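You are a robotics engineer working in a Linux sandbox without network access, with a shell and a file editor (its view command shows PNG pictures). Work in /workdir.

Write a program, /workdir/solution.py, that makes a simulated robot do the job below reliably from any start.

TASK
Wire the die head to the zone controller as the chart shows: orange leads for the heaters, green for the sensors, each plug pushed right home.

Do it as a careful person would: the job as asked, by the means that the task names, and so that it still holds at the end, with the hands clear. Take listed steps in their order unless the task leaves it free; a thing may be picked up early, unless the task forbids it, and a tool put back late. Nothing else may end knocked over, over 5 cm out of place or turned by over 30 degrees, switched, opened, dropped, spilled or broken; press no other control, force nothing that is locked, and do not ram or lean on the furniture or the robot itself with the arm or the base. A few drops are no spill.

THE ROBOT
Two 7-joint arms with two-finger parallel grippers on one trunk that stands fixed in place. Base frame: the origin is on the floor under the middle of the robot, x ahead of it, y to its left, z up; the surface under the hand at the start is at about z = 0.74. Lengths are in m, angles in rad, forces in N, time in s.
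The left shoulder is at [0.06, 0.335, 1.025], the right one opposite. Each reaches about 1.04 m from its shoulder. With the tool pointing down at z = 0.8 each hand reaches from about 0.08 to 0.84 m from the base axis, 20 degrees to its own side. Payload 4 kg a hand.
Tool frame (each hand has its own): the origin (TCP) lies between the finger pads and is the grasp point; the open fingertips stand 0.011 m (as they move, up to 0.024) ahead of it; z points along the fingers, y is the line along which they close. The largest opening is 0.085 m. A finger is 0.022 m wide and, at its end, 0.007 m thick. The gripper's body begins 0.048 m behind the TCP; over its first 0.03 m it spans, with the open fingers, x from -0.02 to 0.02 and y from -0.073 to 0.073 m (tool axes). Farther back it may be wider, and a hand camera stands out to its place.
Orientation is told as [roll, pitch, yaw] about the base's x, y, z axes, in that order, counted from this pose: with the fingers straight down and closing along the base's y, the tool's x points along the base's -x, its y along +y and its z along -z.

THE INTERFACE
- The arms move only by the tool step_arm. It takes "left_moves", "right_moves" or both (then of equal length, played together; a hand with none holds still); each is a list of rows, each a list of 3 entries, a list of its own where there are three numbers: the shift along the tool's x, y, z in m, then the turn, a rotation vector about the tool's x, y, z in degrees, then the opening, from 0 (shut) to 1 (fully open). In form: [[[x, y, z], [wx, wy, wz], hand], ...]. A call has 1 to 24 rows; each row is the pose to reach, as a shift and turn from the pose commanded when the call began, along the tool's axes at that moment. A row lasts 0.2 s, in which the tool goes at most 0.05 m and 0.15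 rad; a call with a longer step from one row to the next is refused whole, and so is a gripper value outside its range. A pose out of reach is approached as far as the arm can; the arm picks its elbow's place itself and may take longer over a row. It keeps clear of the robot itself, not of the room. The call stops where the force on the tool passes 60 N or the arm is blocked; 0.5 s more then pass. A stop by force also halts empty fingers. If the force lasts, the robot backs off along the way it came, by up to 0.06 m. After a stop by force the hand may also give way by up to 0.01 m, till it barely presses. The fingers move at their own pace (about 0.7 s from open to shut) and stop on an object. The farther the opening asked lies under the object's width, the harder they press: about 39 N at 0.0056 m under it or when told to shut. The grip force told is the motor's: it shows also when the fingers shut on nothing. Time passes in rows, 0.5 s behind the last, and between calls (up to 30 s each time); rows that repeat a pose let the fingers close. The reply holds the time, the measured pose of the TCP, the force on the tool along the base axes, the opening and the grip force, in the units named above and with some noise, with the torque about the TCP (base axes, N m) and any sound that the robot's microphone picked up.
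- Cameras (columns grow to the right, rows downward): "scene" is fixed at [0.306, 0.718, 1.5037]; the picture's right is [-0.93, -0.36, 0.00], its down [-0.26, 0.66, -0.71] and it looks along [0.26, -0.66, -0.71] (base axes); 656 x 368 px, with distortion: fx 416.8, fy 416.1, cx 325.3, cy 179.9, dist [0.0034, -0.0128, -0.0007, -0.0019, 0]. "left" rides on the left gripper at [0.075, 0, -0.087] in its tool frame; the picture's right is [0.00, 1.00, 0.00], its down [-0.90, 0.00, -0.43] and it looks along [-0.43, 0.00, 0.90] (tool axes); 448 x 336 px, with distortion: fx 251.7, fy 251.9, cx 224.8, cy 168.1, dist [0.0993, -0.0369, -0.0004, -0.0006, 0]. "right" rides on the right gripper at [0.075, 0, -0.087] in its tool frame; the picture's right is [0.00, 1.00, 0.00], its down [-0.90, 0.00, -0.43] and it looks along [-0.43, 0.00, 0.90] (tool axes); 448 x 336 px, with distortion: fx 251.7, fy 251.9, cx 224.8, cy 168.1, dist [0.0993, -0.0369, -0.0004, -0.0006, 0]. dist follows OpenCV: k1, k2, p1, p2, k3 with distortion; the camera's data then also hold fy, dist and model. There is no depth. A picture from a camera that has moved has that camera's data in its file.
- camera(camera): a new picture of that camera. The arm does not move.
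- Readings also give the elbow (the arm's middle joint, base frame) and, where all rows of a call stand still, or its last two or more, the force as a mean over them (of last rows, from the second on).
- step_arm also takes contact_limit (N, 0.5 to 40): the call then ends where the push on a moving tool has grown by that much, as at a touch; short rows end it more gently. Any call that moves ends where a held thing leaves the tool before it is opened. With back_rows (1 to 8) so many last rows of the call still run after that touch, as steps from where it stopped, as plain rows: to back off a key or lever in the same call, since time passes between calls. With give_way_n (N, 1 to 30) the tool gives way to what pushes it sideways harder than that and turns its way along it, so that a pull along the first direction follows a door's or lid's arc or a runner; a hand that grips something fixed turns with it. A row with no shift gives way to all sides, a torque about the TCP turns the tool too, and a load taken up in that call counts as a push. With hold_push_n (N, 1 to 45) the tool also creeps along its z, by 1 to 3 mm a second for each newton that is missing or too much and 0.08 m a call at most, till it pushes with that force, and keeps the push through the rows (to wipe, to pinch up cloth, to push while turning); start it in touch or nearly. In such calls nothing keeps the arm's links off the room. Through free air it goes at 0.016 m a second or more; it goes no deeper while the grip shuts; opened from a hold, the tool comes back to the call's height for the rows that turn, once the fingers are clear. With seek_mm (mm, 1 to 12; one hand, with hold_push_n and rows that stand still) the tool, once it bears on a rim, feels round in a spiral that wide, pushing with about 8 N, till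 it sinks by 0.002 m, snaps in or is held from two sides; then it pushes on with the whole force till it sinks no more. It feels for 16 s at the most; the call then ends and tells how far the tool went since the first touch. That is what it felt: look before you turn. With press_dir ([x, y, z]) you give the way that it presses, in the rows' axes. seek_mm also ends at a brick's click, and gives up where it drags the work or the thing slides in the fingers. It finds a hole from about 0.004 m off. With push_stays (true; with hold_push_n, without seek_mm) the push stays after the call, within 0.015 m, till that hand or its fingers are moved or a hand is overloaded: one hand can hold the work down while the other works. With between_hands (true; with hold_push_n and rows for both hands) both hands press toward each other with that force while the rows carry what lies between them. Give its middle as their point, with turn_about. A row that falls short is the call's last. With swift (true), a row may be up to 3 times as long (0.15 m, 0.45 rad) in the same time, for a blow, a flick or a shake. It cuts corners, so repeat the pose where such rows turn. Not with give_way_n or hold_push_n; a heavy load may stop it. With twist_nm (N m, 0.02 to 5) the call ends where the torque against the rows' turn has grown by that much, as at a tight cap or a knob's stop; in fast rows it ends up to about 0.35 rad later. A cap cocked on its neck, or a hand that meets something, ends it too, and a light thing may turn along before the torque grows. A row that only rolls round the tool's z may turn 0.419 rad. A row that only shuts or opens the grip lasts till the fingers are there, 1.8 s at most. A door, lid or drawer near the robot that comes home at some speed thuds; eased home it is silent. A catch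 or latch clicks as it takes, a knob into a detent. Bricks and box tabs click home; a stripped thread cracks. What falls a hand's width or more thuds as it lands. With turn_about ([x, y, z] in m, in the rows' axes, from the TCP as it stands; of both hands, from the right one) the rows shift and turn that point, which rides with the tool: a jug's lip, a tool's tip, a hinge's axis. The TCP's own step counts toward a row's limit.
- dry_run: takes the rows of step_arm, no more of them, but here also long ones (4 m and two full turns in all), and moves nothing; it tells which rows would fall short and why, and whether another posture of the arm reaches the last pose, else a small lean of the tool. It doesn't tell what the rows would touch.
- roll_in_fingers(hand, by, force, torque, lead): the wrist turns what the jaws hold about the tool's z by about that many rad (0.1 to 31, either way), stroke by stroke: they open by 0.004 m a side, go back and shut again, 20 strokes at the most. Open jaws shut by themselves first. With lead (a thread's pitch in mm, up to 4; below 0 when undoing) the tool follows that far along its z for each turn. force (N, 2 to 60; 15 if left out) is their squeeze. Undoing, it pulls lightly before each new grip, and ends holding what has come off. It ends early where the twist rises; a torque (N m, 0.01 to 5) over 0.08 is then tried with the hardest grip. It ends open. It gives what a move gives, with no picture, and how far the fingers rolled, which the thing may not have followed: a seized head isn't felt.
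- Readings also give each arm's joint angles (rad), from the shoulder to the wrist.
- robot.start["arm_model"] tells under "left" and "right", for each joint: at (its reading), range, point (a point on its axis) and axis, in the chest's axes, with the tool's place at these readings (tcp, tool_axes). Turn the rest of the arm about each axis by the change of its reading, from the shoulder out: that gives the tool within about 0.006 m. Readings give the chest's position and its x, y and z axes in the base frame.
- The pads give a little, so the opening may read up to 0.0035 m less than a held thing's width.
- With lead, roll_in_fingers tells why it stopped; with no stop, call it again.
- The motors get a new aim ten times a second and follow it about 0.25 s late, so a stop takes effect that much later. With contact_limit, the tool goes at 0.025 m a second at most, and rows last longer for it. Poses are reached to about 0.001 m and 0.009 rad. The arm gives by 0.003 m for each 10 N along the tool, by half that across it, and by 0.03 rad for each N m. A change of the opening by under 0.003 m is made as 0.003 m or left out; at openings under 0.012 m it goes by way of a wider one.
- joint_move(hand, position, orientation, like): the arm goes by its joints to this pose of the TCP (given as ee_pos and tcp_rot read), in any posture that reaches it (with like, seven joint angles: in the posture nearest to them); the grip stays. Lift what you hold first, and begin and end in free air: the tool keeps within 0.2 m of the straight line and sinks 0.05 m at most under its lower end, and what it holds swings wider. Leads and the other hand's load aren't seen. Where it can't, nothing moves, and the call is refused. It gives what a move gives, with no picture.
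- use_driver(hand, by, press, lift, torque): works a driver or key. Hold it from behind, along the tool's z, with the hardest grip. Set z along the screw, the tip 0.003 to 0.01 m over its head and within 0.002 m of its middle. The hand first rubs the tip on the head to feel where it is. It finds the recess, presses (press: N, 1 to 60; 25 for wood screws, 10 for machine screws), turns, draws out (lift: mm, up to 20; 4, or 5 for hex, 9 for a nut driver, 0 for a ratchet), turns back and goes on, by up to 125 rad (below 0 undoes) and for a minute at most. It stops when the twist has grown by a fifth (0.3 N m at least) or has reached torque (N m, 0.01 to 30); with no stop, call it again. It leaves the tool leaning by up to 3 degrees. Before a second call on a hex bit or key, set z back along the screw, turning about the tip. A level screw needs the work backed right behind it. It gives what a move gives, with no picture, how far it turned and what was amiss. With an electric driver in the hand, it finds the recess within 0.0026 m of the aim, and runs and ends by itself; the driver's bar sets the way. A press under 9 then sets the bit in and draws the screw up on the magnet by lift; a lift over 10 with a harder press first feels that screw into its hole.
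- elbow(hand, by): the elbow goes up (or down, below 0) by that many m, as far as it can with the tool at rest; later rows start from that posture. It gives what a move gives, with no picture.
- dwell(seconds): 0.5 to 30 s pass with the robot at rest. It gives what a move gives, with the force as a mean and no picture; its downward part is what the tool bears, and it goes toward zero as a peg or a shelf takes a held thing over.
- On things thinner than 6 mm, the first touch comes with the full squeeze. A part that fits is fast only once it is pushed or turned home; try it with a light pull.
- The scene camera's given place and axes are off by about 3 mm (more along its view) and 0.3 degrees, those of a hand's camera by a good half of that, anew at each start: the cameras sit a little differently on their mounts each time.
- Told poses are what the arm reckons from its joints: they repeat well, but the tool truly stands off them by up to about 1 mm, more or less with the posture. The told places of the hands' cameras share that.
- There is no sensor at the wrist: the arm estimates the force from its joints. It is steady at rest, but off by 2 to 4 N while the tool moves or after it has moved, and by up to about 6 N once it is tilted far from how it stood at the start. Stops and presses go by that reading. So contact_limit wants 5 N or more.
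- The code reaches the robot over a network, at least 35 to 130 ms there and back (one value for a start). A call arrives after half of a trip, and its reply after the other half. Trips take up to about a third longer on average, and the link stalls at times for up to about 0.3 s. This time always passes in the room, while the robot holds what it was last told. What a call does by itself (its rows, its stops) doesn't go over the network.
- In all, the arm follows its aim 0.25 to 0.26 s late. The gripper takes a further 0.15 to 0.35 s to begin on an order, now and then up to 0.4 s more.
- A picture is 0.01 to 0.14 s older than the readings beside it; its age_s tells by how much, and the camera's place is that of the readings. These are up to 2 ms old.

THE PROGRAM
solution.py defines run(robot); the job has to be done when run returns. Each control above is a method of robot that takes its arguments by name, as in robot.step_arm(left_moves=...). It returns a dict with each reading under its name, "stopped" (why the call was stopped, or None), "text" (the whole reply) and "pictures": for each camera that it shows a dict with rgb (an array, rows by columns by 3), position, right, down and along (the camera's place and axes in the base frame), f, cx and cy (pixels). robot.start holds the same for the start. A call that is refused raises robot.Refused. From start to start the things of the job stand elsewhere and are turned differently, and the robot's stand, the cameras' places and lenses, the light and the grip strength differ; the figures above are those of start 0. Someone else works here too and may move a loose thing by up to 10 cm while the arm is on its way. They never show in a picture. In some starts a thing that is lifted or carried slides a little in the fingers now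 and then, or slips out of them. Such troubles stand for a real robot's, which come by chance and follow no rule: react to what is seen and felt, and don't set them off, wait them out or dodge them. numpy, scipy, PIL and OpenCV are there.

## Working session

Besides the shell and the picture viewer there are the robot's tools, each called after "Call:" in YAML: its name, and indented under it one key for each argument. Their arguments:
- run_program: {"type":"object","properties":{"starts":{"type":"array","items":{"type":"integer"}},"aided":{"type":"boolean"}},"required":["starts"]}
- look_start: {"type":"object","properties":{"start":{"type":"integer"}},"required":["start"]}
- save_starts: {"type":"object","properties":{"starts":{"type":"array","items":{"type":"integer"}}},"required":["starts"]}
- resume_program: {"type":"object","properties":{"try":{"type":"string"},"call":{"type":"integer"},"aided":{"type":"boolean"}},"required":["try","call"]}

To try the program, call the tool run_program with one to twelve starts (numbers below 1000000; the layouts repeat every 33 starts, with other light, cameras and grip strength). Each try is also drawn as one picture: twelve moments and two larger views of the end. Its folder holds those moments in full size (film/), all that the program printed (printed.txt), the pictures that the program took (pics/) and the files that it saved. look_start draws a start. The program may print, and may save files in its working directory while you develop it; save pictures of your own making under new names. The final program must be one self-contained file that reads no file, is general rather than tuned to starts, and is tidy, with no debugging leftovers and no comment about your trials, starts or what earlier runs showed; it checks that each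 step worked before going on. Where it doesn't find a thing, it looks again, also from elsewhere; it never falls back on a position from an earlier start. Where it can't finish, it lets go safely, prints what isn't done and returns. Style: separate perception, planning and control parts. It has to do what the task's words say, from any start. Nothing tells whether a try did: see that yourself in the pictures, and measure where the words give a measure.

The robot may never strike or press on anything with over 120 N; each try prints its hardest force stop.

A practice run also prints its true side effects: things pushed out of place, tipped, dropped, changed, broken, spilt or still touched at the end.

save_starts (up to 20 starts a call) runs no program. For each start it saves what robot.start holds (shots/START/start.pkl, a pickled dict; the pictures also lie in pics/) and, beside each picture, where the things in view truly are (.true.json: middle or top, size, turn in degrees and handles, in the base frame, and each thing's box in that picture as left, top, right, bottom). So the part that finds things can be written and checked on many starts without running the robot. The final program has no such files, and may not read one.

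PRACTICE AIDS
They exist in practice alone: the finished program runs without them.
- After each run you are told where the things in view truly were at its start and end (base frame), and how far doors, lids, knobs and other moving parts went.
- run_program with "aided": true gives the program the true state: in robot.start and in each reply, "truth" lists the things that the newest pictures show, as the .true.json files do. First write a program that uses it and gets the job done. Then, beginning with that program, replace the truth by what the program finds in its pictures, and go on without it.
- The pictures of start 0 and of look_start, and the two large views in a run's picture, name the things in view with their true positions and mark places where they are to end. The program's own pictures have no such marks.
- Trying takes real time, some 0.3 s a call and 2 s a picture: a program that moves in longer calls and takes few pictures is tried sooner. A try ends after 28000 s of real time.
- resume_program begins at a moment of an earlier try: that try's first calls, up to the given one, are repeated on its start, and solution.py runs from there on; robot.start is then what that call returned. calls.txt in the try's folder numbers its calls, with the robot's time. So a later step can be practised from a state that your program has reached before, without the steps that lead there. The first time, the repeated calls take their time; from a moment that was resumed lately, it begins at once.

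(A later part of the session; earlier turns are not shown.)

```bash
cd /workdir; cat dev/src/75_handle.py dev/src/80_job.py
```

```text
# ----------------------------------------------------------------------------------------------------------------------
# Control: handling a plug
# ----------------------------------------------------------------------------------------------------------------------

class Handling:
    """One hand's work on one plug. `held` is the plug's pose in the tool's frame."""

    MOST_TUG = 8.0
    SPIRALS = (5, 10)
    FIRM_PUSH, HELD_PUSHES, HARD_PUSHES = (21.0,), (21.0, 23.0), (21.0, 27.0, 34.0)
    # How far short of home a plug may seem to be with its pins in the holes: after a push, and at the first touch.
    PINS_IN, PINS_PERHAPS_IN = 0.0085, 0.011
    CATCH_DEPTH = 0.005

    def __init__(self, arms, bench, hand, plug):
        self.arms, self.bench, self.hand, self.plug = arms, bench, hand, plug
        self.held = None

    @property
    def tool(self):
        return self.arms.tool(self.hand)

    def go(self, *stops, pace=0.045, **options):
        return self.arms.move({self.hand: list(stops)}, pace, **options)

    def tool_for(self, pose):
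        return pose.times(self.held.inverse())

    def carry_out(self, move):
        """Makes the move. Tells whether it worked; either way the hand ends empty and clear of the table."""
        if not self.aim(move) or not self.take(move):
            return False
        if self.carry(move):
            if not move.socket:
                self.plug.pose = carried(self.plug.pose, move.grip.tool, move.end)
                self.plug.times_shifted += 1
                self.put_down(move.end)
                return True
            if self.insert(move.socket):
                return True
        self.put_back(move.grip)
        return False

    def aim(self, move):
        """Looks at the plug from close by and sets the grip right. Tells whether it is worth trying."""
        plug, over = self.plug, move.grip.tool.backed(0.09)
        self.arms.asked_opening[self.hand] = move.grip.width + SPARE_OPENING
        if not self.go(over.shifted(0.06 * UP), over):
            return False
        if move.grip.is_on_cord:
            return True
        view = self.arms.look(self.hand)
        note("aim", [plug.kind, plug.pose])  #DBG
        self.bench.hide_fixtures(view)
        seen = sight_closely(view, plug.kind, plug.pose, self.bench.table_z)
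        debug("aim", round(seen.misfit, 2), round(seen.pose.distance(plug.pose) * 1000, 1), round(np.degrees(seen.pose.angle(plug.pose))), versus(plug.kind, seen.pose))  #DBG
        if seen.misfit > 0.45:
            return bool(plug.failed_grips)
        is_as_planned = seen.pose.distance(plug.pose) < 0.01 and seen.pose.angle(plug.pose) < 0.3
        move.grip.tool = carried(move.grip.tool, plug.pose, seen.pose)
        plug.pose = plug.close_pose = seen.pose
        return is_as_planned

    def take(self, move):
        """Slides in round the plug or its cord and shuts. Backs out again unless it is well held."""
        arms, hand, grip = self.arms, self.hand, move.grip
        above, near, entry, across, bottom = grip.way_in()
        if self.go(above, near) and arms.feel(hand, [entry, across]):
            arms.feel(hand, [bottom])
        debug("down", ((self.tool.position - bottom.position) * 1000).round(1))  #DBG
        if self.tool.distance(bottom) < 0.0045:
            arms.set_opening(hand, 0.0)
            debug("shut", arms.opening(hand))  #DBG
            if self.is_holding(grip.width) and (not move.socket or self.note_hold()):
                return True
            arms.set_opening(hand, grip.width + SPARE_OPENING)
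        self.withdraw()
        return False

    def is_holding(self, width):
        return -0.0036 < self.arms.opening(self.hand) - width < 0.002

    def note_hold(self):
        """Works out how the plug sits now that the fingers have centred it. Tells whether it is well held."""
        tool, pose = self.tool, self.plug.pose
        self.held = Pose(tool.to_local(pose.position) * (1, 0, 1), tool.axes.T @ turned(tool.yaw + np.pi, pose.pitch))
        if not self.check_hold():
            return False
        if lowest_point(self.plug.kind, pose) < self.bench.table_z + 0.001:
            # The camera can't tell how far off the plug is, but the table under it can.
            sight = self.held.position - CAMERA_ON_TOOL
            rise = self.bench.table_z - lowest_point(self.plug.kind, tool.times(self.held))
            debug("CORRECT", round(rise * 1000, 1)) if abs(rise) > 0.0005 else None  #DBG
            self.held = self.held.shifted(sight * rise / (tool.axes @ sight)[2])
        return True

    def check_hold(self):
        """Notes how far the plug has slid or tipped in the fingers. Tells whether it is still well held."""
        if not self.is_holding(2 * self.plug.kind.half_width):
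            return False
        view = self.arms.look(self.hand)
        note("held", [self.plug.kind, self.held])  #DBG
        self.held = fit_held_plug(view, self.plug.kind, self.held) or self.held
        return -0.014 < self.held.position[0] < 0.005

    def carry(self, move):
        """Follows the move's route. Where other cords may be caught, it goes slowly and stops at a tug."""
        first, *stops = route(self.bench, move)
        if move.grip.risk < 0.05 and not move.grip.is_on_cord and not self.plug.failed_grips:
            return self.go(first, *stops[:2], pace=0.015) and self.go(*stops[2:], pace=0.035)
        self.go(first)
        idle = self.arms.force(self.hand)
        for stop in stops:
            for _ in range(3):
                if self.tool.distance(stop) < 0.002 or self.go(stop, pace=0.025, contact_limit=self.MOST_TUG):
                    break
                debug("TUG", (self.arms.force(self.hand) - idle).round(1))  #DBG
                if np.linalg.norm(self.arms.force(self.hand) - idle) > 0.75 * self.MOST_TUG:
                    return False
            else:
                return False
        return True

    def aimed(self, socket):
        """The socket, set sideways by as much as the plugs that have gone home so far showed the camera to be off."""
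        errors = self.arms.side_errors[self.hand] or sum(self.arms.side_errors.values(), []) or [0.0]
        return replace(socket, pose=socket.pose.shifted(np.median(errors) * socket.pose.axes[:, 1]))

    def offset(self, socket):
        """How far the held plug is short of home, to the left of it and above it."""
        return socket.plug_pose().to_local(self.tool.times(self.held).position) * (-1, 1, 1)

    def insert(self, socket):
        """Pushes the plug home. Lets go, and tells so, only once the socket holds it."""
        arms, aimed = self.arms, self.aimed(socket)
        for spiral in self.SPIRALS:
            if not self.check_hold() or not self.present(aimed):
                break
            snaps = arms.snaps
            if self.enter(aimed, spiral):
                socket.plug, self.plug.socket, self.plug.pose = self.plug, socket, socket.plug_pose()
                short, beside, _ = self.offset(socket)
                debug("in", (self.offset(socket) * 1000).round(1), arms.snaps - snaps)  #DBG
                self.let_go()
                if arms.snaps > snaps:
                    arms.side_errors[self.hand].append(beside)
                else:
                    self.push_from_behind(socket, max(short, self.CATCH_DEPTH), max(self.tool.lean, LEANS[0]))
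                self.withdraw()
                return True
            clear = self.tool.shifted(-0.025 * socket.pose.axes[:, 0])
            self.go(clear, clear.shifted(0.07 * UP), pace=0.01)
        self.go(lifted(self.bench, self.tool), pace=0.025)
        return False

    def enter(self, socket, spiral):
        """Touches the socket, feels round for its holes if need be, and pushes. Tells whether the pins are in."""
        arms, hand, inward = self.arms, self.hand, socket.pose.axes[:, 0]
        idle, snaps = arms.force(hand), arms.snaps

        def press(forces):
            arms.push(hand, inward, self.tool_for(socket.pose).axes, idle, self.offset(socket)[0] + 0.004, forces)

        def is_in():
            short, *beside = self.offset(socket)
            return arms.snaps > snaps or -0.003 < short < self.PINS_IN and np.linalg.norm(beside) < 0.0045

        arms.feel(hand, [self.tool_for(socket.plug_pose())], limit=7.0, pace=0.002)
        debug("touch", (self.offset(socket) * 1000).round(1), (arms.force(hand) - idle).round(0))  #DBG
        if self.offset(socket)[0] < self.PINS_PERHAPS_IN:
            press(self.FIRM_PUSH)
        if not is_in():
            arms.seek(hand, inward, spiral)
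            debug("SEEK", spiral, (self.offset(socket) * 1000).round(1), arms.snaps - snaps)  #DBG
            press(self.FIRM_PUSH)
        if arms.snaps == snaps and is_in():
            press(self.HELD_PUSHES)
        return (arms.snaps > snaps or self.check_hold()) and is_in()

    def present(self, socket):
        """Brings the pins to just in front of the holes, unless the hand would meet the panel with this hold."""
        gap = gripper_gap(self.tool_for(socket.plug_pose(0.006)), self.arms.opening(self.hand), self.bench.box_points)
        start = self.tool_for(socket.plug_pose(0.018))
        return (gap > 0.001 and self.go(self.tool_for(socket.plug_pose(0.022)).shifted(0.02 * UP), pace=0.025)
                and self.arms.feel(self.hand, [start], limit=12.0)
                and (self.tool.distance(start) < 0.0007 or self.go(start, pace=0.01)))

    def push_from_behind(self, socket, way_out, lean):
        """From just above, sets the fingertips behind a plug that stands out of its socket and pushes it home."""
        arms, hand, inward = self.arms, self.hand, socket.pose.axes[:, 0]
        behind = thumb_pose(self.aimed(socket), way_out + 0.004, lean)
        self.go(self.tool.backed(0.025), behind.backed(0.02), pace=0.02)
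        arms.set_opening(hand, THUMB_OPENING)
        idle = arms.force(hand)
        arms.feel(hand, [behind])
        debug("THUMB", socket.name, round(way_out * 1000, 1), ((self.tool.position - behind.position) * 1000).round(1), arms.opening(hand))  #DBG
        if self.tool.distance(behind) < 0.004:
            is_easy = way_out < 0.6 * self.CATCH_DEPTH and not socket.extra_pushes
            arms.push(hand, inward, behind.axes, idle, way_out + 0.008, self.FIRM_PUSH if is_easy else self.HARD_PUSHES)
            self.go(self.tool.shifted(-0.003 * inward))
        socket.extra_pushes += 1

    def push_again(self, socket, way_out, lean):
        """Comes down on a plug that is in its socket, but not right home, and pushes it in."""
        self.arms.asked_opening[self.hand] = THUMB_OPENING + 0.004
        behind = thumb_pose(socket, way_out + 0.004, lean)
        self.go(behind.backed(0.06).shifted(0.06 * UP), behind.backed(0.03))
        self.push_from_behind(socket, way_out, lean)
        self.withdraw()

    def put_back(self, grip):
        """Lays down what the fingers still hold. A hand that is still low goes back, to slacken what it has caught."""
        if self.arms.opening(self.hand) < 0.001:
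            if not grip.is_on_cord:
                self.plug.pose = Pose(np.r_[self.tool.position[:2], self.plug.pose.position[2]], self.plug.pose.axes)
            self.withdraw()
        elif self.tool.position[2] < grip.tool.position[2] + 0.025:
            halfway = self.tool.toward(grip.tool, 0.5)
            self.put_down(halfway.shifted((grip.tool.position[2] - halfway.position[2]) * UP))
        else:
            spot = grip.tool.shifted(grip.entry * (1, 1, 0))
            is_far = np.linalg.norm((self.tool.position - spot.position)[:2]) > 0.07
            self.go(*[lifted(self.bench, spot)] * int(is_far), spot.backed(0.02), pace=0.03)
            self.put_down(spot)

    def put_down(self, tool):
        self.arms.feel(self.hand, [tool.shifted(0.0005 * UP)])
        self.let_go()
        self.withdraw()

    def let_go(self):
        self.arms.set_opening(self.hand, self.arms.opening(self.hand) + 0.012)

    def withdraw(self):
        """Draws the empty hand up. It rises toward the panels, as that slackens a cord that clings to the fingers."""
        bench, inward = self.bench, self.bench.middle.axes[:, 0]
        self.go(self.tool.backed(0.03), pace=0.025)
        for _ in range(3):
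            tool, opening = self.tool, self.arms.opening(self.hand)
            room = next((way for way in (0.04, 0.02, 0.0)
                         if gripper_gap(tool.shifted(way * inward), opening, bench.box_points) > 0.015), -0.02)
            over = tool.shifted(room * inward + (bench.table_z + 0.125 - tool.position[2]) * UP)
            if self.go(over, over.shifted(0.07 * UP - 0.05 * inward), pace=0.025, contact_limit=6.0):
                return
            debug("CLING", self.arms.force(self.hand), self.tool.position)  #DBG


# ----------------------------------------------------------------------------------------------------------------------
# The job
# ----------------------------------------------------------------------------------------------------------------------

class Job:
    MOST_MOVES, MOST_IDLE_LOOKS, MOST_EXTRA_PUSHES = 60, 3, 4
    MOST_MOVES = 36  #DBG
    # Tool poses as (x, y, z, yaw, lean), angles in degrees: in the base frame for the first look, else in a panel's.
    FIRST_LOOKS = [(0.48, 0.18, 0.95, 0, 28), (0.4, 0.22, 1.05, 0, 20), (0.4, 0.35, 1.0, -15, 25),
                   (0.55, 0.2, 1.05, 0, 25)]
    PANEL_LOOKS = [(-0.12, 0.0, 0.11, 0, 42), (-0.09, 0.05, 0.07, -28, 20), (-0.09, -0.05, 0.07, 28, 20),
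                   (-0.05, 0.0, 0.1, 0, 8)]
    LABEL_LOOKS = [(-0.14, 0.0, 0.12, 0, 45), (-0.11, 0.0, 0.09, 0, 45)]
    CHART_LOOKS = [(-0.04, 0.0, 0.35, 0, 52), (-0.01, 0.03, 0.33, 0, 55), (-0.08, -0.04, 0.32, 0, 58)]
    # Places of the left camera as (x, y, z, lean) from the middle of the panels. The last of the usual ones is also
    # where a hand waits.
    USUAL_STATIONS = [(-0.27, 0.14, 0.33, 2), (-0.15, 0.27, 0.29, -12), (-0.27, 0.42, 0.33, 12)]
    EXTRA_STATIONS = [(-0.16, 0.48, 0.25, 12), (-0.17, 0.14, 0.22, 5), (-0.27, 0.3, 0.26, -20), USUAL_STATIONS[-1]]

    def __init__(self, robot):
        self.arms = Arms(robot)
        self.bench = None

    def run(self):
        self.get_bearings()
        idle_looks = 0
        for _ in range(self.MOST_MOVES):
            self.survey(thorough=idle_looks > 0)
            if idle_looks < self.MOST_IDLE_LOOKS and not all(socket.plug for socket in self.bench.sockets):
                idle_looks = 0 if self.make_a_move() else idle_looks + 1
            elif self.inspect():
                return
        raise Trouble("too many tries have failed")

    def look_from(self, stops):
        self.arms.asked_opening = dict.fromkeys(HANDS, FULL_OPENING)
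        self.arms.move(stops)
        return [self.arms.look(hand) for hand in stops]

    def look_at(self, panels, x, y, z, yaw, lean):
        pose = Pose(np.array([x, y, z]), tool_axes(np.radians(yaw), np.radians(lean)))
        return self.look_from({hand: [panel.pose.times(pose)] for hand, panel in zip(HANDS, panels)})

    def get_bearings(self):
        panels, label_views = self.locate_panels()
        self.bench = Bench(panels, self.consult_chart(panels, label_views))
        note("calib", [self.arms.mount_errors, [p.pose for p in panels]])  #DBG
        self.arms.move({hand: [Pose(np.array([0.38, SIDE[hand] * 0.42, 1.06]), TOOL_DOWN)] for hand in HANDS})

    def locate_panels(self):
        """The two panels, and a view of the labels on each. Also sets the hand cameras' mounting right."""
        for x, y, z, yaw, lean in self.FIRST_LOOKS:
            views = self.look_from({hand: [Pose(np.array([x, side * y, z]),
                                                tool_axes(side * np.radians(yaw), np.radians(lean)))]
                                    for hand, side in SIDE.items()})
            panels = find_panels(views)
            if panels:
                close_views = [view for place in self.PANEL_LOOKS for view in self.look_at(panels, *place)]
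                mount_errors = calibrate(views + close_views, panels)
                if mount_errors:
                    self.arms.mount_errors = mount_errors
                    return panels, close_views[:2]
        raise Trouble("the sockets of the controller and the die head were not found")

    def consult_chart(self, panels, label_views):
        for chart_place, label_place in zip(self.CHART_LOOKS, [None, *self.LABEL_LOOKS]):
            if label_place:
                label_views = self.look_at(panels, *label_place)
            self.arms.move({"right": [Pose(np.array([0.38, -0.42, 1.06]), TOOL_DOWN)]})
            chart = read_chart(*self.look_at(panels[:1], *chart_place), label_views, panels)
            if chart:
                return chart
        raise Trouble("the chart could not be read")

    def survey(self, thorough):
        """Brings the bench up to date, looking from more places where a plug is missed."""
        bench, views = self.bench, []
        for hand in HANDS:
            self.arms.take_work_posture(hand)
        for stations in (self.USUAL_STATIONS, self.EXTRA_STATIONS):
            new = [view for stops in survey_stations(bench, stations) for view in self.look_from(stops)]
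            if not views:
                bench.check_sockets(new)
            for view in new:
                bench.hide_fixtures(view)
            views += new
            if bench.track_plugs(views) and not thorough:
                break
        bench.track_cords(views)
        bench.pair_plugs()
        note("survey", [len(views), [[p.kind, p.pose, bench.sockets.index(p.socket) if p.socket else None, p.cord, p.is_seen, bench.plugs.index(p.partner) if p.partner else None] for p in bench.plugs], [bench.cords[k].astype(np.float32) for k in KINDS]])  #DBG
        if len(views) > 6: debug("EXTRA survey", len(bench.plugs), [bench.plugs.index(p) for p in bench.loose_plugs() if not p.is_seen])  #DBG

    def make_a_move(self):
        """Tries the best of the planned moves that the arm can reach. Tells whether there was one."""
        for move in plan_moves(self.bench)[:30]:
            grip = move.grip
            stops = [grip.tool.backed(0.09).shifted(0.06 * UP), grip.way_in()[2], grip.tool,
                     *route(self.bench, move), move.end]
            debug("== plug", self.bench.plugs.index(move.plug), move.plug.kind.name, self.bench.middle.to_local(move.plug.pose.position)[:2].round(3), round(np.degrees(move.plug.pose.yaw)), "->", self.bench.sockets.index(move.socket) if move.socket else self.bench.middle.to_local(move.end.position)[:2].round(3), move.hand, "lean", round(np.degrees(move.grip.tool.lean)), "entry", (turned(-move.grip.tool.yaw - np.pi) @ move.grip.entry * 1000).round()[:2] + 0, "CORD" * move.grip.is_on_cord + "PIN" * int(0.005 < move.grip.width < 0.016 and not is_on_edge(move.plug.pose)), "risk %.2f cost %.2f" % (move.grip.risk, move.cost))  #DBG
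            if self.arms.can_reach(move.hand, stops):
                note("move", [self.bench.plugs.index(move.plug), move.hand, move.grip.tool, move.grip.entry, move.end])  #DBG
                if not Handling(self.arms, self.bench, move.hand, move.plug).carry_out(move):
                    debug("FAILED")  #DBG
                    move.plug.failed_grips.append(grip)
                self.arms.move({move.hand: survey_stations(self.bench, self.USUAL_STATIONS)[0][move.hand]})
                return True
        return False

    def inspect(self):
        """Looks down on all plugs and pushes in those that may not be right home. Tells whether none was left."""
        bench = self.bench
        above = camera_at([-0.09, 0.0, 0.2], np.radians(15))
        views = self.look_from({hand: [panel.pose.times(above)] for hand, panel in zip(HANDS, bench.panels)})
        note("inspect", None)  #DBG
        self.wait()
        none_left = True
        for view, sockets in zip(views, (bench.sockets[:SOCKET_COUNT], bench.sockets[SOCKET_COUNT:])):
            for socket, (way_out, beside) in zip(sockets, seated_offsets(view, sockets)):
                if socket.extra_pushes:
                    socket.is_checked = np.isnan(way_out) or way_out < 0.0018
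                else:
                    socket.is_checked = way_out < 0.0012 and abs(beside) < 0.0011
                if socket.extra_pushes == 0 and bench.sockets.index(socket) in TEST_PUSH: socket.is_checked = False  #DBG
                if socket.plug and not socket.is_checked and socket.extra_pushes < self.MOST_EXTRA_PUSHES:
                    none_left = False
                    hand, lean = easiest_push(socket)
                    Handling(self.arms, bench, hand, socket.plug).push_again(socket, np.fmax(way_out, 0.0), lean)
                    self.wait()
        return none_left

    def wait(self):
        self.arms.move(survey_stations(self.bench, self.USUAL_STATIONS)[-1])

    def let_go_safely(self):
        """Lays down whatever a hand still holds, and clears the hands away."""
        for hand in HANDS if self.bench else ():
            handling = Handling(self.arms, self.bench, hand, None)
            if self.arms.asked_opening[hand] == 0.0:
                over = lifted(self.bench, handling.tool)
                handling.go(over, pace=0.025, contact_limit=Handling.MOST_TUG)
                handling.put_down(over.shifted(-0.085 * UP))
            elif handling.tool.position[2] < self.bench.table_z + 0.15:
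                handling.withdraw()

    def undone(self):
        """What is left of the job, in words."""
        if not self.bench:
            return ["no lead is plugged in"]
        return [f"the plug in {socket.name} is not known to be right home" if socket.plug else f"{socket.name} is empty"
                for socket in self.bench.sockets if not (socket.plug and socket.is_checked)]


def run(robot):
    robot = Spy(robot)  #DBG
    job = Job(robot)
    try:
        job.run()
    except (Trouble, robot.Refused) as trouble:
        print("Stopped:", trouble)
        job.let_go_safely()
    except Exception:  #DBG
        debug(traceback.format_exc()); print(traceback.format_exc()[-300:])  #DBG
    dump()  #DBG
    print("fails", sum(len(p.failed_grips) for p in job.bench.plugs), "shifts", sum(p.times_shifted for p in job.bench.plugs), "extra pushes", sum(s.extra_pushes for s in job.bench.sockets))  #DBG
    undone = job.undone()
    if len(undone) > 2: undone = [u for u in undone if "empty" in u]  #DBG
    print("Not done: " + "; ".join(undone) if undone else "All plugs are home.")
```

```bash
cd /workdir; cat dev/src/30_plugs.py dev/src/40_cords.py
```

```text
# ----------------------------------------------------------------------------------------------------------------------
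# Perception: plugs
# ----------------------------------------------------------------------------------------------------------------------

@dataclass(eq=False)
class Sighting:
    """A plug as seen in a view. `misfit` is near 0 where the picture shows just its outline."""
    kind: Kind
    pose: Pose
    misfit: float
    view: View

    def is_at(self, kind, place):
        return kind is self.kind and np.linalg.norm(place - self.pose.position) < 0.016


class PlugPatch:
    """The part of a view round one plug, for comparing with the plug's outline at trial poses."""

    def __init__(self, view, kind, place):
        self.view, self.kind = view, kind
        self.pixel_size = view.pose.to_local(place)[2] / view.focal[0]
        self.stride, pixels = self.pick_pixels(np.round(view.project(place)).astype(int), int(0.034 / self.pixel_size))
        pixels = pixels[np.all((pixels >= 0) & (pixels < view.grey.shape[::-1]), axis=1)]
        self.pixels = pixels[view.clear[pixels[:, 1], pixels[:, 0]] > 0.5]
        at = self.pixels[:, 1], self.pixels[:, 0]
        self.colour = colour_share(view.warmth[at], kind)
        self.uncovered = np.maximum(1.0 - 0.8 * view.tinged[kind.other][at], self.colour)
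        self.brightness = np.percentile(np.r_[view.grey[at], 0], 70) + 1.0

    def pick_pixels(self, middle, reach):
        stride = max(1, reach // 22)
        ticks = np.arange(-reach, reach + 1, stride)
        return stride, middle + np.stack(np.meshgrid(ticks, ticks), -1).reshape(-1, 2)

    def depth_in(self, corners):
        """How many pixels each pixel lies inside the outline of this convex body, and the outline's area."""
        outline = cv2.convexHull(self.view.project(corners).astype(np.float32))[:, 0]
        edges = np.roll(outline, -1, axis=0) - outline
        inward = edges[:, ::-1] * (-1, 1) / (np.linalg.norm(edges, axis=1, keepdims=True) + 1e-9)
        return (self.pixels @ inward.T - np.sum(outline * inward, axis=1)).min(axis=1), cv2.contourArea(outline)

    def weights(self, depth):
        """How much each pixel counts: not far outside the outline, and little where another colour lies over it."""
        return self.uncovered * np.clip(2.0 + depth * self.pixel_size / 0.003, 0.0, 1.0)

    def misses(self, pose):
        """Each pixel's difference from a plug's body at this pose."""
        depth, area = self.depth_in(pose.to_base(plug_body(self.kind)))
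        on_body = np.clip(0.7 + depth / (1.0 + self.stride), 0.0, 1.0)
        return self.weights(depth) * (self.colour - on_body) * self.stride / np.sqrt(area + 1.0)

    def share_in_view(self, pose):
        depth, area = self.depth_in(pose.to_base(plug_body(self.kind)))
        return np.clip(0.7 + depth / (1.0 + self.stride), 0.0, 1.0).sum() * self.stride ** 2 / (area + 1.0)

    def outline_misfit(self, pose):
        return float(np.sum(self.misses(pose) ** 2))

    def tail_misfit(self, pose):
        """From 0 to 1, how little the view shows of a black boot behind the plug and of a cord that leaves it."""
        view, kind = self.view, self.kind
        boot = pose.to_base(np.outer(kind.half_length + np.array([0.003, 0.005, 0.007]), [-1, 0, 0])) + 0.002 * UP
        cord = pose.to_base([-kind.tail_length, 0, 0]) - np.array(
            [np.outer(np.linspace(0.004, 0.022, 7), turned(bend) @ pose.axes[:, 0])
             for bend in np.linspace(-0.4, 0.4, 9)])
        pale = np.clip(2.5 * view.sample(view.grey, boot) / self.brightness - 1.0, 0.0, 1.0)
        bare = 1.0 - colour_share(view.sample(view.warmth, cord), kind)
        return (self.unless_hidden(boot, pale).mean() + self.unless_hidden(cord, bare).mean(axis=1).min()) / 2

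    def unless_hidden(self, points, doubts):
        """The doubts, made middling where something covers the points."""
        is_covered = colour_share(self.view.sample(self.view.warmth, points), self.kind.other) > 0.9
        return np.where(self.view.sees(points) & ~is_covered, doubts, 0.5)

    def pins_behind(self, pose):
        """From 0 to 1, how clearly two brass pins show to either side of where a sensor plug's boot should be."""
        if self.kind is not SENSOR:
            return 0.0
        lines = [[(-SENSOR.half_length - x, y, 0.0) for x in (0.004, 0.006, 0.008, 0.01)] for y in (*SENSOR.pins, 0.0)]
        *pins, between = np.clip(self.view.sample(self.view.warmth, pose.to_base(lines)), 0.0, 0.4).mean(axis=1)
        return np.clip((min(pins) - between - 0.02) / 0.1, 0.0, 1.0)

    def end_misfit(self, pose):
        return 0.4 * self.tail_misfit(pose) + 0.25 * self.pins_behind(pose)

    def misfit(self, pose):
        return self.outline_misfit(pose) + max(0.0, 0.9 - self.share_in_view(pose)) + self.end_misfit(pose)

    def sighting(self, pose):
        return Sighting(self.kind, pose, self.misfit(pose), self.view)


class HeldPatch(PlugPatch):
    """A strip along a plug between the fingers. The place of the black boot in its outline shows how it is pitched."""

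    def pick_pixels(self, middle, reach):
        half_width = int(0.0065 / self.pixel_size)
        ticks = np.arange(-half_width, half_width + 1), np.arange(-reach, reach + 1)
        return 1, middle + np.stack(np.meshgrid(*ticks), -1).reshape(-1, 2)

    def misses(self, pose):
        depths = [self.depth_in(pose.to_base(part))[0] for part in (plug_body(self.kind), *plug_tail(self.kind))]
        body, boot, cord = [np.clip(edge + depth / 2.5, 0.0, 1.0) for depth, edge in zip(depths, (0.8, 0.1, 0.8))]
        backdrop = self.colour * (self.pixels[:, 1] < self.pixels[:, 1].mean())
        coloured = np.maximum(np.maximum(body, backdrop) * (1.0 - boot), cord)
        return self.weights(np.max(depths, axis=0)) * (self.colour - coloured) * self.pixel_size / 0.018


def nudged(pose, change):
    """The pose after a shift along its x, y and z, a turn about the vertical, a pitch and a roll."""
    return Pose(pose.position + turned(pose.yaw) @ change[:3],
                turned(change[3] + pose.yaw, change[4]) @ turned(-pose.yaw) @ pose.axes @ turned(roll=change[5]))


def fit_plug(patches, guess, stiffness=0.01, x=0.0, y=0.0, z=0.0, yaw=0.0, pitch=0.0, roll=0.0):
    """The pose that fits the patches best. It differs from the guess in the given ways, by about the given amounts."""
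    spreads = np.diag([x, y, z, yaw, pitch, roll])
    spreads = spreads[spreads.any(axis=1)]

    def misses(changes):
        pose = nudged(guess, changes @ spreads)
        return np.concatenate([patch.misses(pose) for patch in patches] + [stiffness * changes])

    def slopes(changes):
        return np.transpose([(misses(changes + step) - misses(changes - step)) / 0.1
                             for step in 0.05 * np.eye(len(spreads))])

    fit = least_squares(misses, np.zeros(len(spreads)), slopes, xtol=1e-2, ftol=1e-2, max_nfev=12)
    return nudged(guess, fit.x @ spreads)


def lying_pose(kind, place, yaw, table_z, on_edge=False):
    height = kind.half_width if on_edge else kind.half_height
    return Pose(np.r_[place[:2], table_z + height], turned(yaw, roll=np.pi / 2 * on_edge))


def is_on_edge(pose):
    return abs(pose.axes[2, 1]) > abs(pose.axes[2, 2])


def fit_on_level(patches, guess):
    return fit_plug(patches, guess, x=0.004, y=0.004, yaw=0.25)


def fit_lying_plug(view, kind, place, table_z):
    """The best fitting plug that lies on the table near this place, whichever way it points."""
    patch = PlugPatch(view, kind, place)
    guesses = [lying_pose(kind, place, yaw, table_z, on_edge)
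               for on_edge in ([False] if kind.is_round else [False, True]) for yaw in np.radians(range(0, 360, 15))]
    guesses.sort(key=lambda guess: patch.outline_misfit(guess) + patch.end_misfit(guess) + 0.15 * is_on_edge(guess))
    return min((patch.sighting(fit_on_level([patch], guess)) for guess in guesses[:4]),
               key=lambda sighting: sighting.misfit + 0.15 * is_on_edge(sighting.pose))


def sight_closely(view, kind, expected, table_z):
    """A plug in a close view: near its expected pose, unless it clearly lies another way round."""
    patch = PlugPatch(view, kind, expected.position)
    near = patch.sighting(fit_on_level([patch], expected))
    anyhow = fit_lying_plug(view, kind, expected.position, table_z)
    return anyhow if anyhow.misfit < min(near.misfit - 0.15, 0.35) and anyhow.pose.angle(near.pose) > 0.5 else near


def colour_blobs(view, kind, height):
    """Places at this height where the view shows a patch of a lead's colour that is thicker than a cord."""
    mask = (colour_share(view.warmth, kind) * view.clear > 0.5).astype(np.uint8)
    thickness = cv2.GaussianBlur(cv2.distanceTransform(mask, cv2.DIST_L2, 5), (0, 0), 1.5)
    rows, columns = np.nonzero((thickness > 1.5) & (thickness == ndimage.maximum_filter(thickness, 5)))
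    if not len(rows):
        return []
    rays = view.rays(np.c_[columns, rows].astype(float))
    depths = (height - view.pose.position[2]) / np.minimum(rays[:, 2], -1e-3)
    radii = thickness[rows, columns] * depths / view.focal[0]
    places = []
    for index in np.argsort(-radii):
        place = view.pose.position + depths[index] * rays[index]
        if (0.0045 < radii[index] < 0.02 and depths[index] < 0.8
                and all(np.linalg.norm(place - other) > 0.014 for other in places)):
            places.append(place)
    return places


def cross_check(sighting, views, table_z):
    """The sighting as all views tell it: they show if the plug stands on edge or is raised off the table by cords."""
    kind, flat = sighting.kind, sighting.pose
    views = [view for view in views
             if view.sees(flat.position) and np.linalg.norm(view.pose.position - flat.position) < 0.5]
    if len(views) < 2:
        return sighting

    def patches(pose):
        return [PlugPatch(view, kind, pose.position) for view in views]

    def misfit(pose):
        return np.mean([patch.outline_misfit(pose) + 0.3 * max(0.0, 0.9 - patch.share_in_view(pose))
                        for patch in patches(pose)])

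    flat = fit_on_level(patches(flat), flat)
    if misfit(flat) > 0.12 and not kind.is_round:
        tipped = lying_pose(kind, flat.position, flat.yaw, table_z, not is_on_edge(flat))
        flat = min(flat, fit_on_level(patches(tipped), tipped), key=lambda pose: misfit(pose) + 0.03 * is_on_edge(pose))
    if misfit(flat) > 0.15:
        ray = sighting.view.pose.position - sighting.pose.position
        raised = min((sighting.pose.shifted(rise * ray / ray[2]) for rise in np.arange(0.0, 0.06, 0.004)), key=misfit)
        raised = fit_plug(patches(raised), raised, 0.03, 0.004, 0.004, 0.004, 0.25, 0.25, 0.3 * (not kind.is_round))
        sighting.extra = (misfit(flat), misfit(raised), raised, len(views))  #DBG
        is_off_table = raised.position[2] > flat.position[2] + 0.009
        if is_off_table and misfit(raised) < 0.8 * misfit(flat) - 0.01:
            flat = raised
    best = min((patch.sighting(flat) for patch in patches(flat)), key=lambda seen: seen.misfit)
    best.misfit = (best.misfit + misfit(flat)) / 2
    best.extra = getattr(sighting, "extra", None); best.first = sighting  #DBG
    return best


def distinct(rated):
    """The best rated of each group of (rating, sighting) that show the same plug."""
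    found = []
    for _, sighting in sorted(rated, key=lambda entry: entry[0]):
        if not any(other.is_at(sighting.kind, sighting.pose.position) for other in found):
            found.append(sighting)
    return found


def find_loose_plugs(views, table_z, expected, is_wanted):
    """The plugs that lie on the table, or on cords, in these views.

    The expected plugs get the benefit of the doubt where a cord hides them in part.
    """
    rated = []
    for plug, view in itertools.product(expected, views):
        if view.sees(plug.pose.position):
            guess = lying_pose(plug.kind, plug.pose.position, plug.pose.yaw, table_z, is_on_edge(plug.pose))
            patch = PlugPatch(view, plug.kind, guess.position)
            sighting = patch.sighting(fit_on_level([patch], guess))
            rated.append((sighting.misfit - 0.08, sighting))
    blobs = [(view, kind, place) for view in views for kind in KINDS
             for place in colour_blobs(view, kind, table_z + kind.half_height) if is_wanted(kind, place)]
    for view, kind, place in sorted(blobs, key=lambda blob: np.linalg.norm(blob[2] - blob[0].pose.position)):
        if not any(seen.misfit < 0.12 and seen.is_at(kind, place) for _, seen in rated):
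            sighting = fit_lying_plug(view, kind, place, table_z)
            rated.append((sighting.misfit + 0.15 * is_on_edge(sighting.pose), sighting))
    likely = distinct((rating + 0.16 * seen.view.pose.distance(seen.pose), seen) for rating, seen in rated
                      if rating < 0.5)
    checked = [cross_check(sighting, views, table_z) for sighting in likely]
    return distinct((sighting.misfit, sighting) for sighting in checked if sighting.misfit < 0.45)


def fit_held_plug(view, kind, held):
    """A plug's pose in the tool's frame, near the expected one; None where the view does not show it well."""
    expected = view.tool.times(held)
    patch = HeldPatch(view, kind, expected.position)
    poses = [fit_plug([patch], nudged(expected, (0, 0, 0, 0, pitch, 0)), 0.02, x=0.005, y=0.001, pitch=0.2)
             for pitch in (0.0, -0.35, 0.35)]
    pose = min(poses, key=lambda pose: patch.outline_misfit(pose) + 0.06 * pose.angle(expected)
               + 3 * pose.distance(expected))
    debug("held", (expected.to_local(pose.position) * 1000).round(1), "pitch", np.degrees(pose.pitch - expected.pitch).round(1), round(patch.outline_misfit(pose), 2), versus(kind, pose))  #DBG
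    if patch.outline_misfit(pose) > 0.12:
        return None
    if pose.angle(expected) < 0.11:
        pose = fit_plug([patch], expected, 0.02, x=0.005, y=0.001)
    return Pose(view.tool.to_local(pose.position) * (1, 0, 1), view.tool.axes.T @ pose.axes)


# ----------------------------------------------------------------------------------------------------------------------
# Perception: cords
# ----------------------------------------------------------------------------------------------------------------------

def find_cords(views, origin, plugs):
    """For each kind, the points that have its colour in all views, but for the plugs. `origin` lies on the table."""
    ticks = np.arange(-0.36, 0.1, 0.003), np.arange(-0.6, 0.6, 0.003), np.arange(0.002, 0.085, 0.003)
    cells = np.indices([len(tick) for tick in ticks]).reshape(3, -1).T
    points = origin.to_base(np.stack([tick[index] for tick, index in zip(ticks, cells.T)], axis=1))
    for view in views:
        empty = view.sample((view.clear > 0.5) * (1.0 - np.maximum(*view.tinged.values())), points) > 0.85
        cells, points = cells[~empty], points[~empty]
    pixels = [view.project(points) for view in views]
    cords = {}
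    for kind in KINDS:
        bodies = [plug.pose.to_base(1.25 * plug_body(kind)) for plug in plugs if plug.kind is kind]
        seen = np.array([sample_at(view.clear_of(bodies), at) > 0.99 for view, at in zip(views, pixels)])
        colour = seen * np.array([sample_at(cv2.GaussianBlur(colour_share(view.warmth, kind), (0, 0), 1.0), at)
                                  for view, at in zip(views, pixels)])
        enough = (colour > 0.2).sum(axis=0) >= np.clip(seen.sum(axis=0), 2, 3)
        strength = np.zeros([len(tick) for tick in ticks], np.float32)
        strength[tuple(cells.T)] = enough * colour.sum(axis=0) / np.maximum(seen.sum(axis=0), 1)
        strongest = ndimage.maximum_filter(strength, (3, 3, 7))
        cords[kind] = points[enough & (strength[tuple(cells.T)] > 0.85 * strongest[tuple(cells.T)])]
    return cords


def offset_to_cord(points, place, direction, reach):
    """How far to the side of a place the nearby points of a cord lie; None where there are none."""
    distances = np.linalg.norm((points - place) * (1.0, 1.0, 0.6), axis=1)
    near = distances < reach
    if not near.any():
        return None
    offset = np.average(points[near] - place, axis=0, weights=np.exp(-(distances[near] / 0.005) ** 2))
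    return offset - (offset @ direction) * direction


def trace_cord(cords, kind, pose, step=0.008):
    """The line of points that a cord follows from the boot of the plug at this pose, also under other cords."""
    line, direction = [pose.to_base([-kind.tail_length, 0.0, 0.0])], -pose.axes[:, 0]
    gaps = hidden = 0
    while gaps < 4 and hidden < 12 and len(line) * step < CORD_LENGTH:
        ahead = line[-1] + step * direction
        offset = offset_to_cord(cords[kind], ahead, direction, 0.006 + 0.002 * gaps)
        hidden = hidden + 1 if offset is None else 0
        if offset is None:
            offset = offset_to_cord(cords[kind.other], ahead + CORD_WIDTH * UP, direction, 0.005)
        gaps = gaps + 1 if offset is None else 0
        if offset is not None:
            ahead, direction = ahead + offset, direction + (0.2 if hidden else 0.5) * offset / step
            direction /= np.linalg.norm(direction)
        line.append(ahead)
    return np.array(line[:len(line) - gaps])


def pairing_doubt(first, second):
    """Near 0 where two plugs lie side by side and their cords run into each other; up to 3 where nothing fits."""
    along, across, _ = np.abs(first.pose.to_local(second.pose.position))
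    apart = along / 0.05 + across / 0.3 + first.pose.angle(second.pose) / 0.5
    loose_ends = [np.linalg.norm(other.cord - plug.cord[-1], axis=1).min()
                  for plug, other in ((first, second), (second, first))]
    return min(apart, 1.5) + min(sum(loose_ends) / 0.15, 1.5)
```

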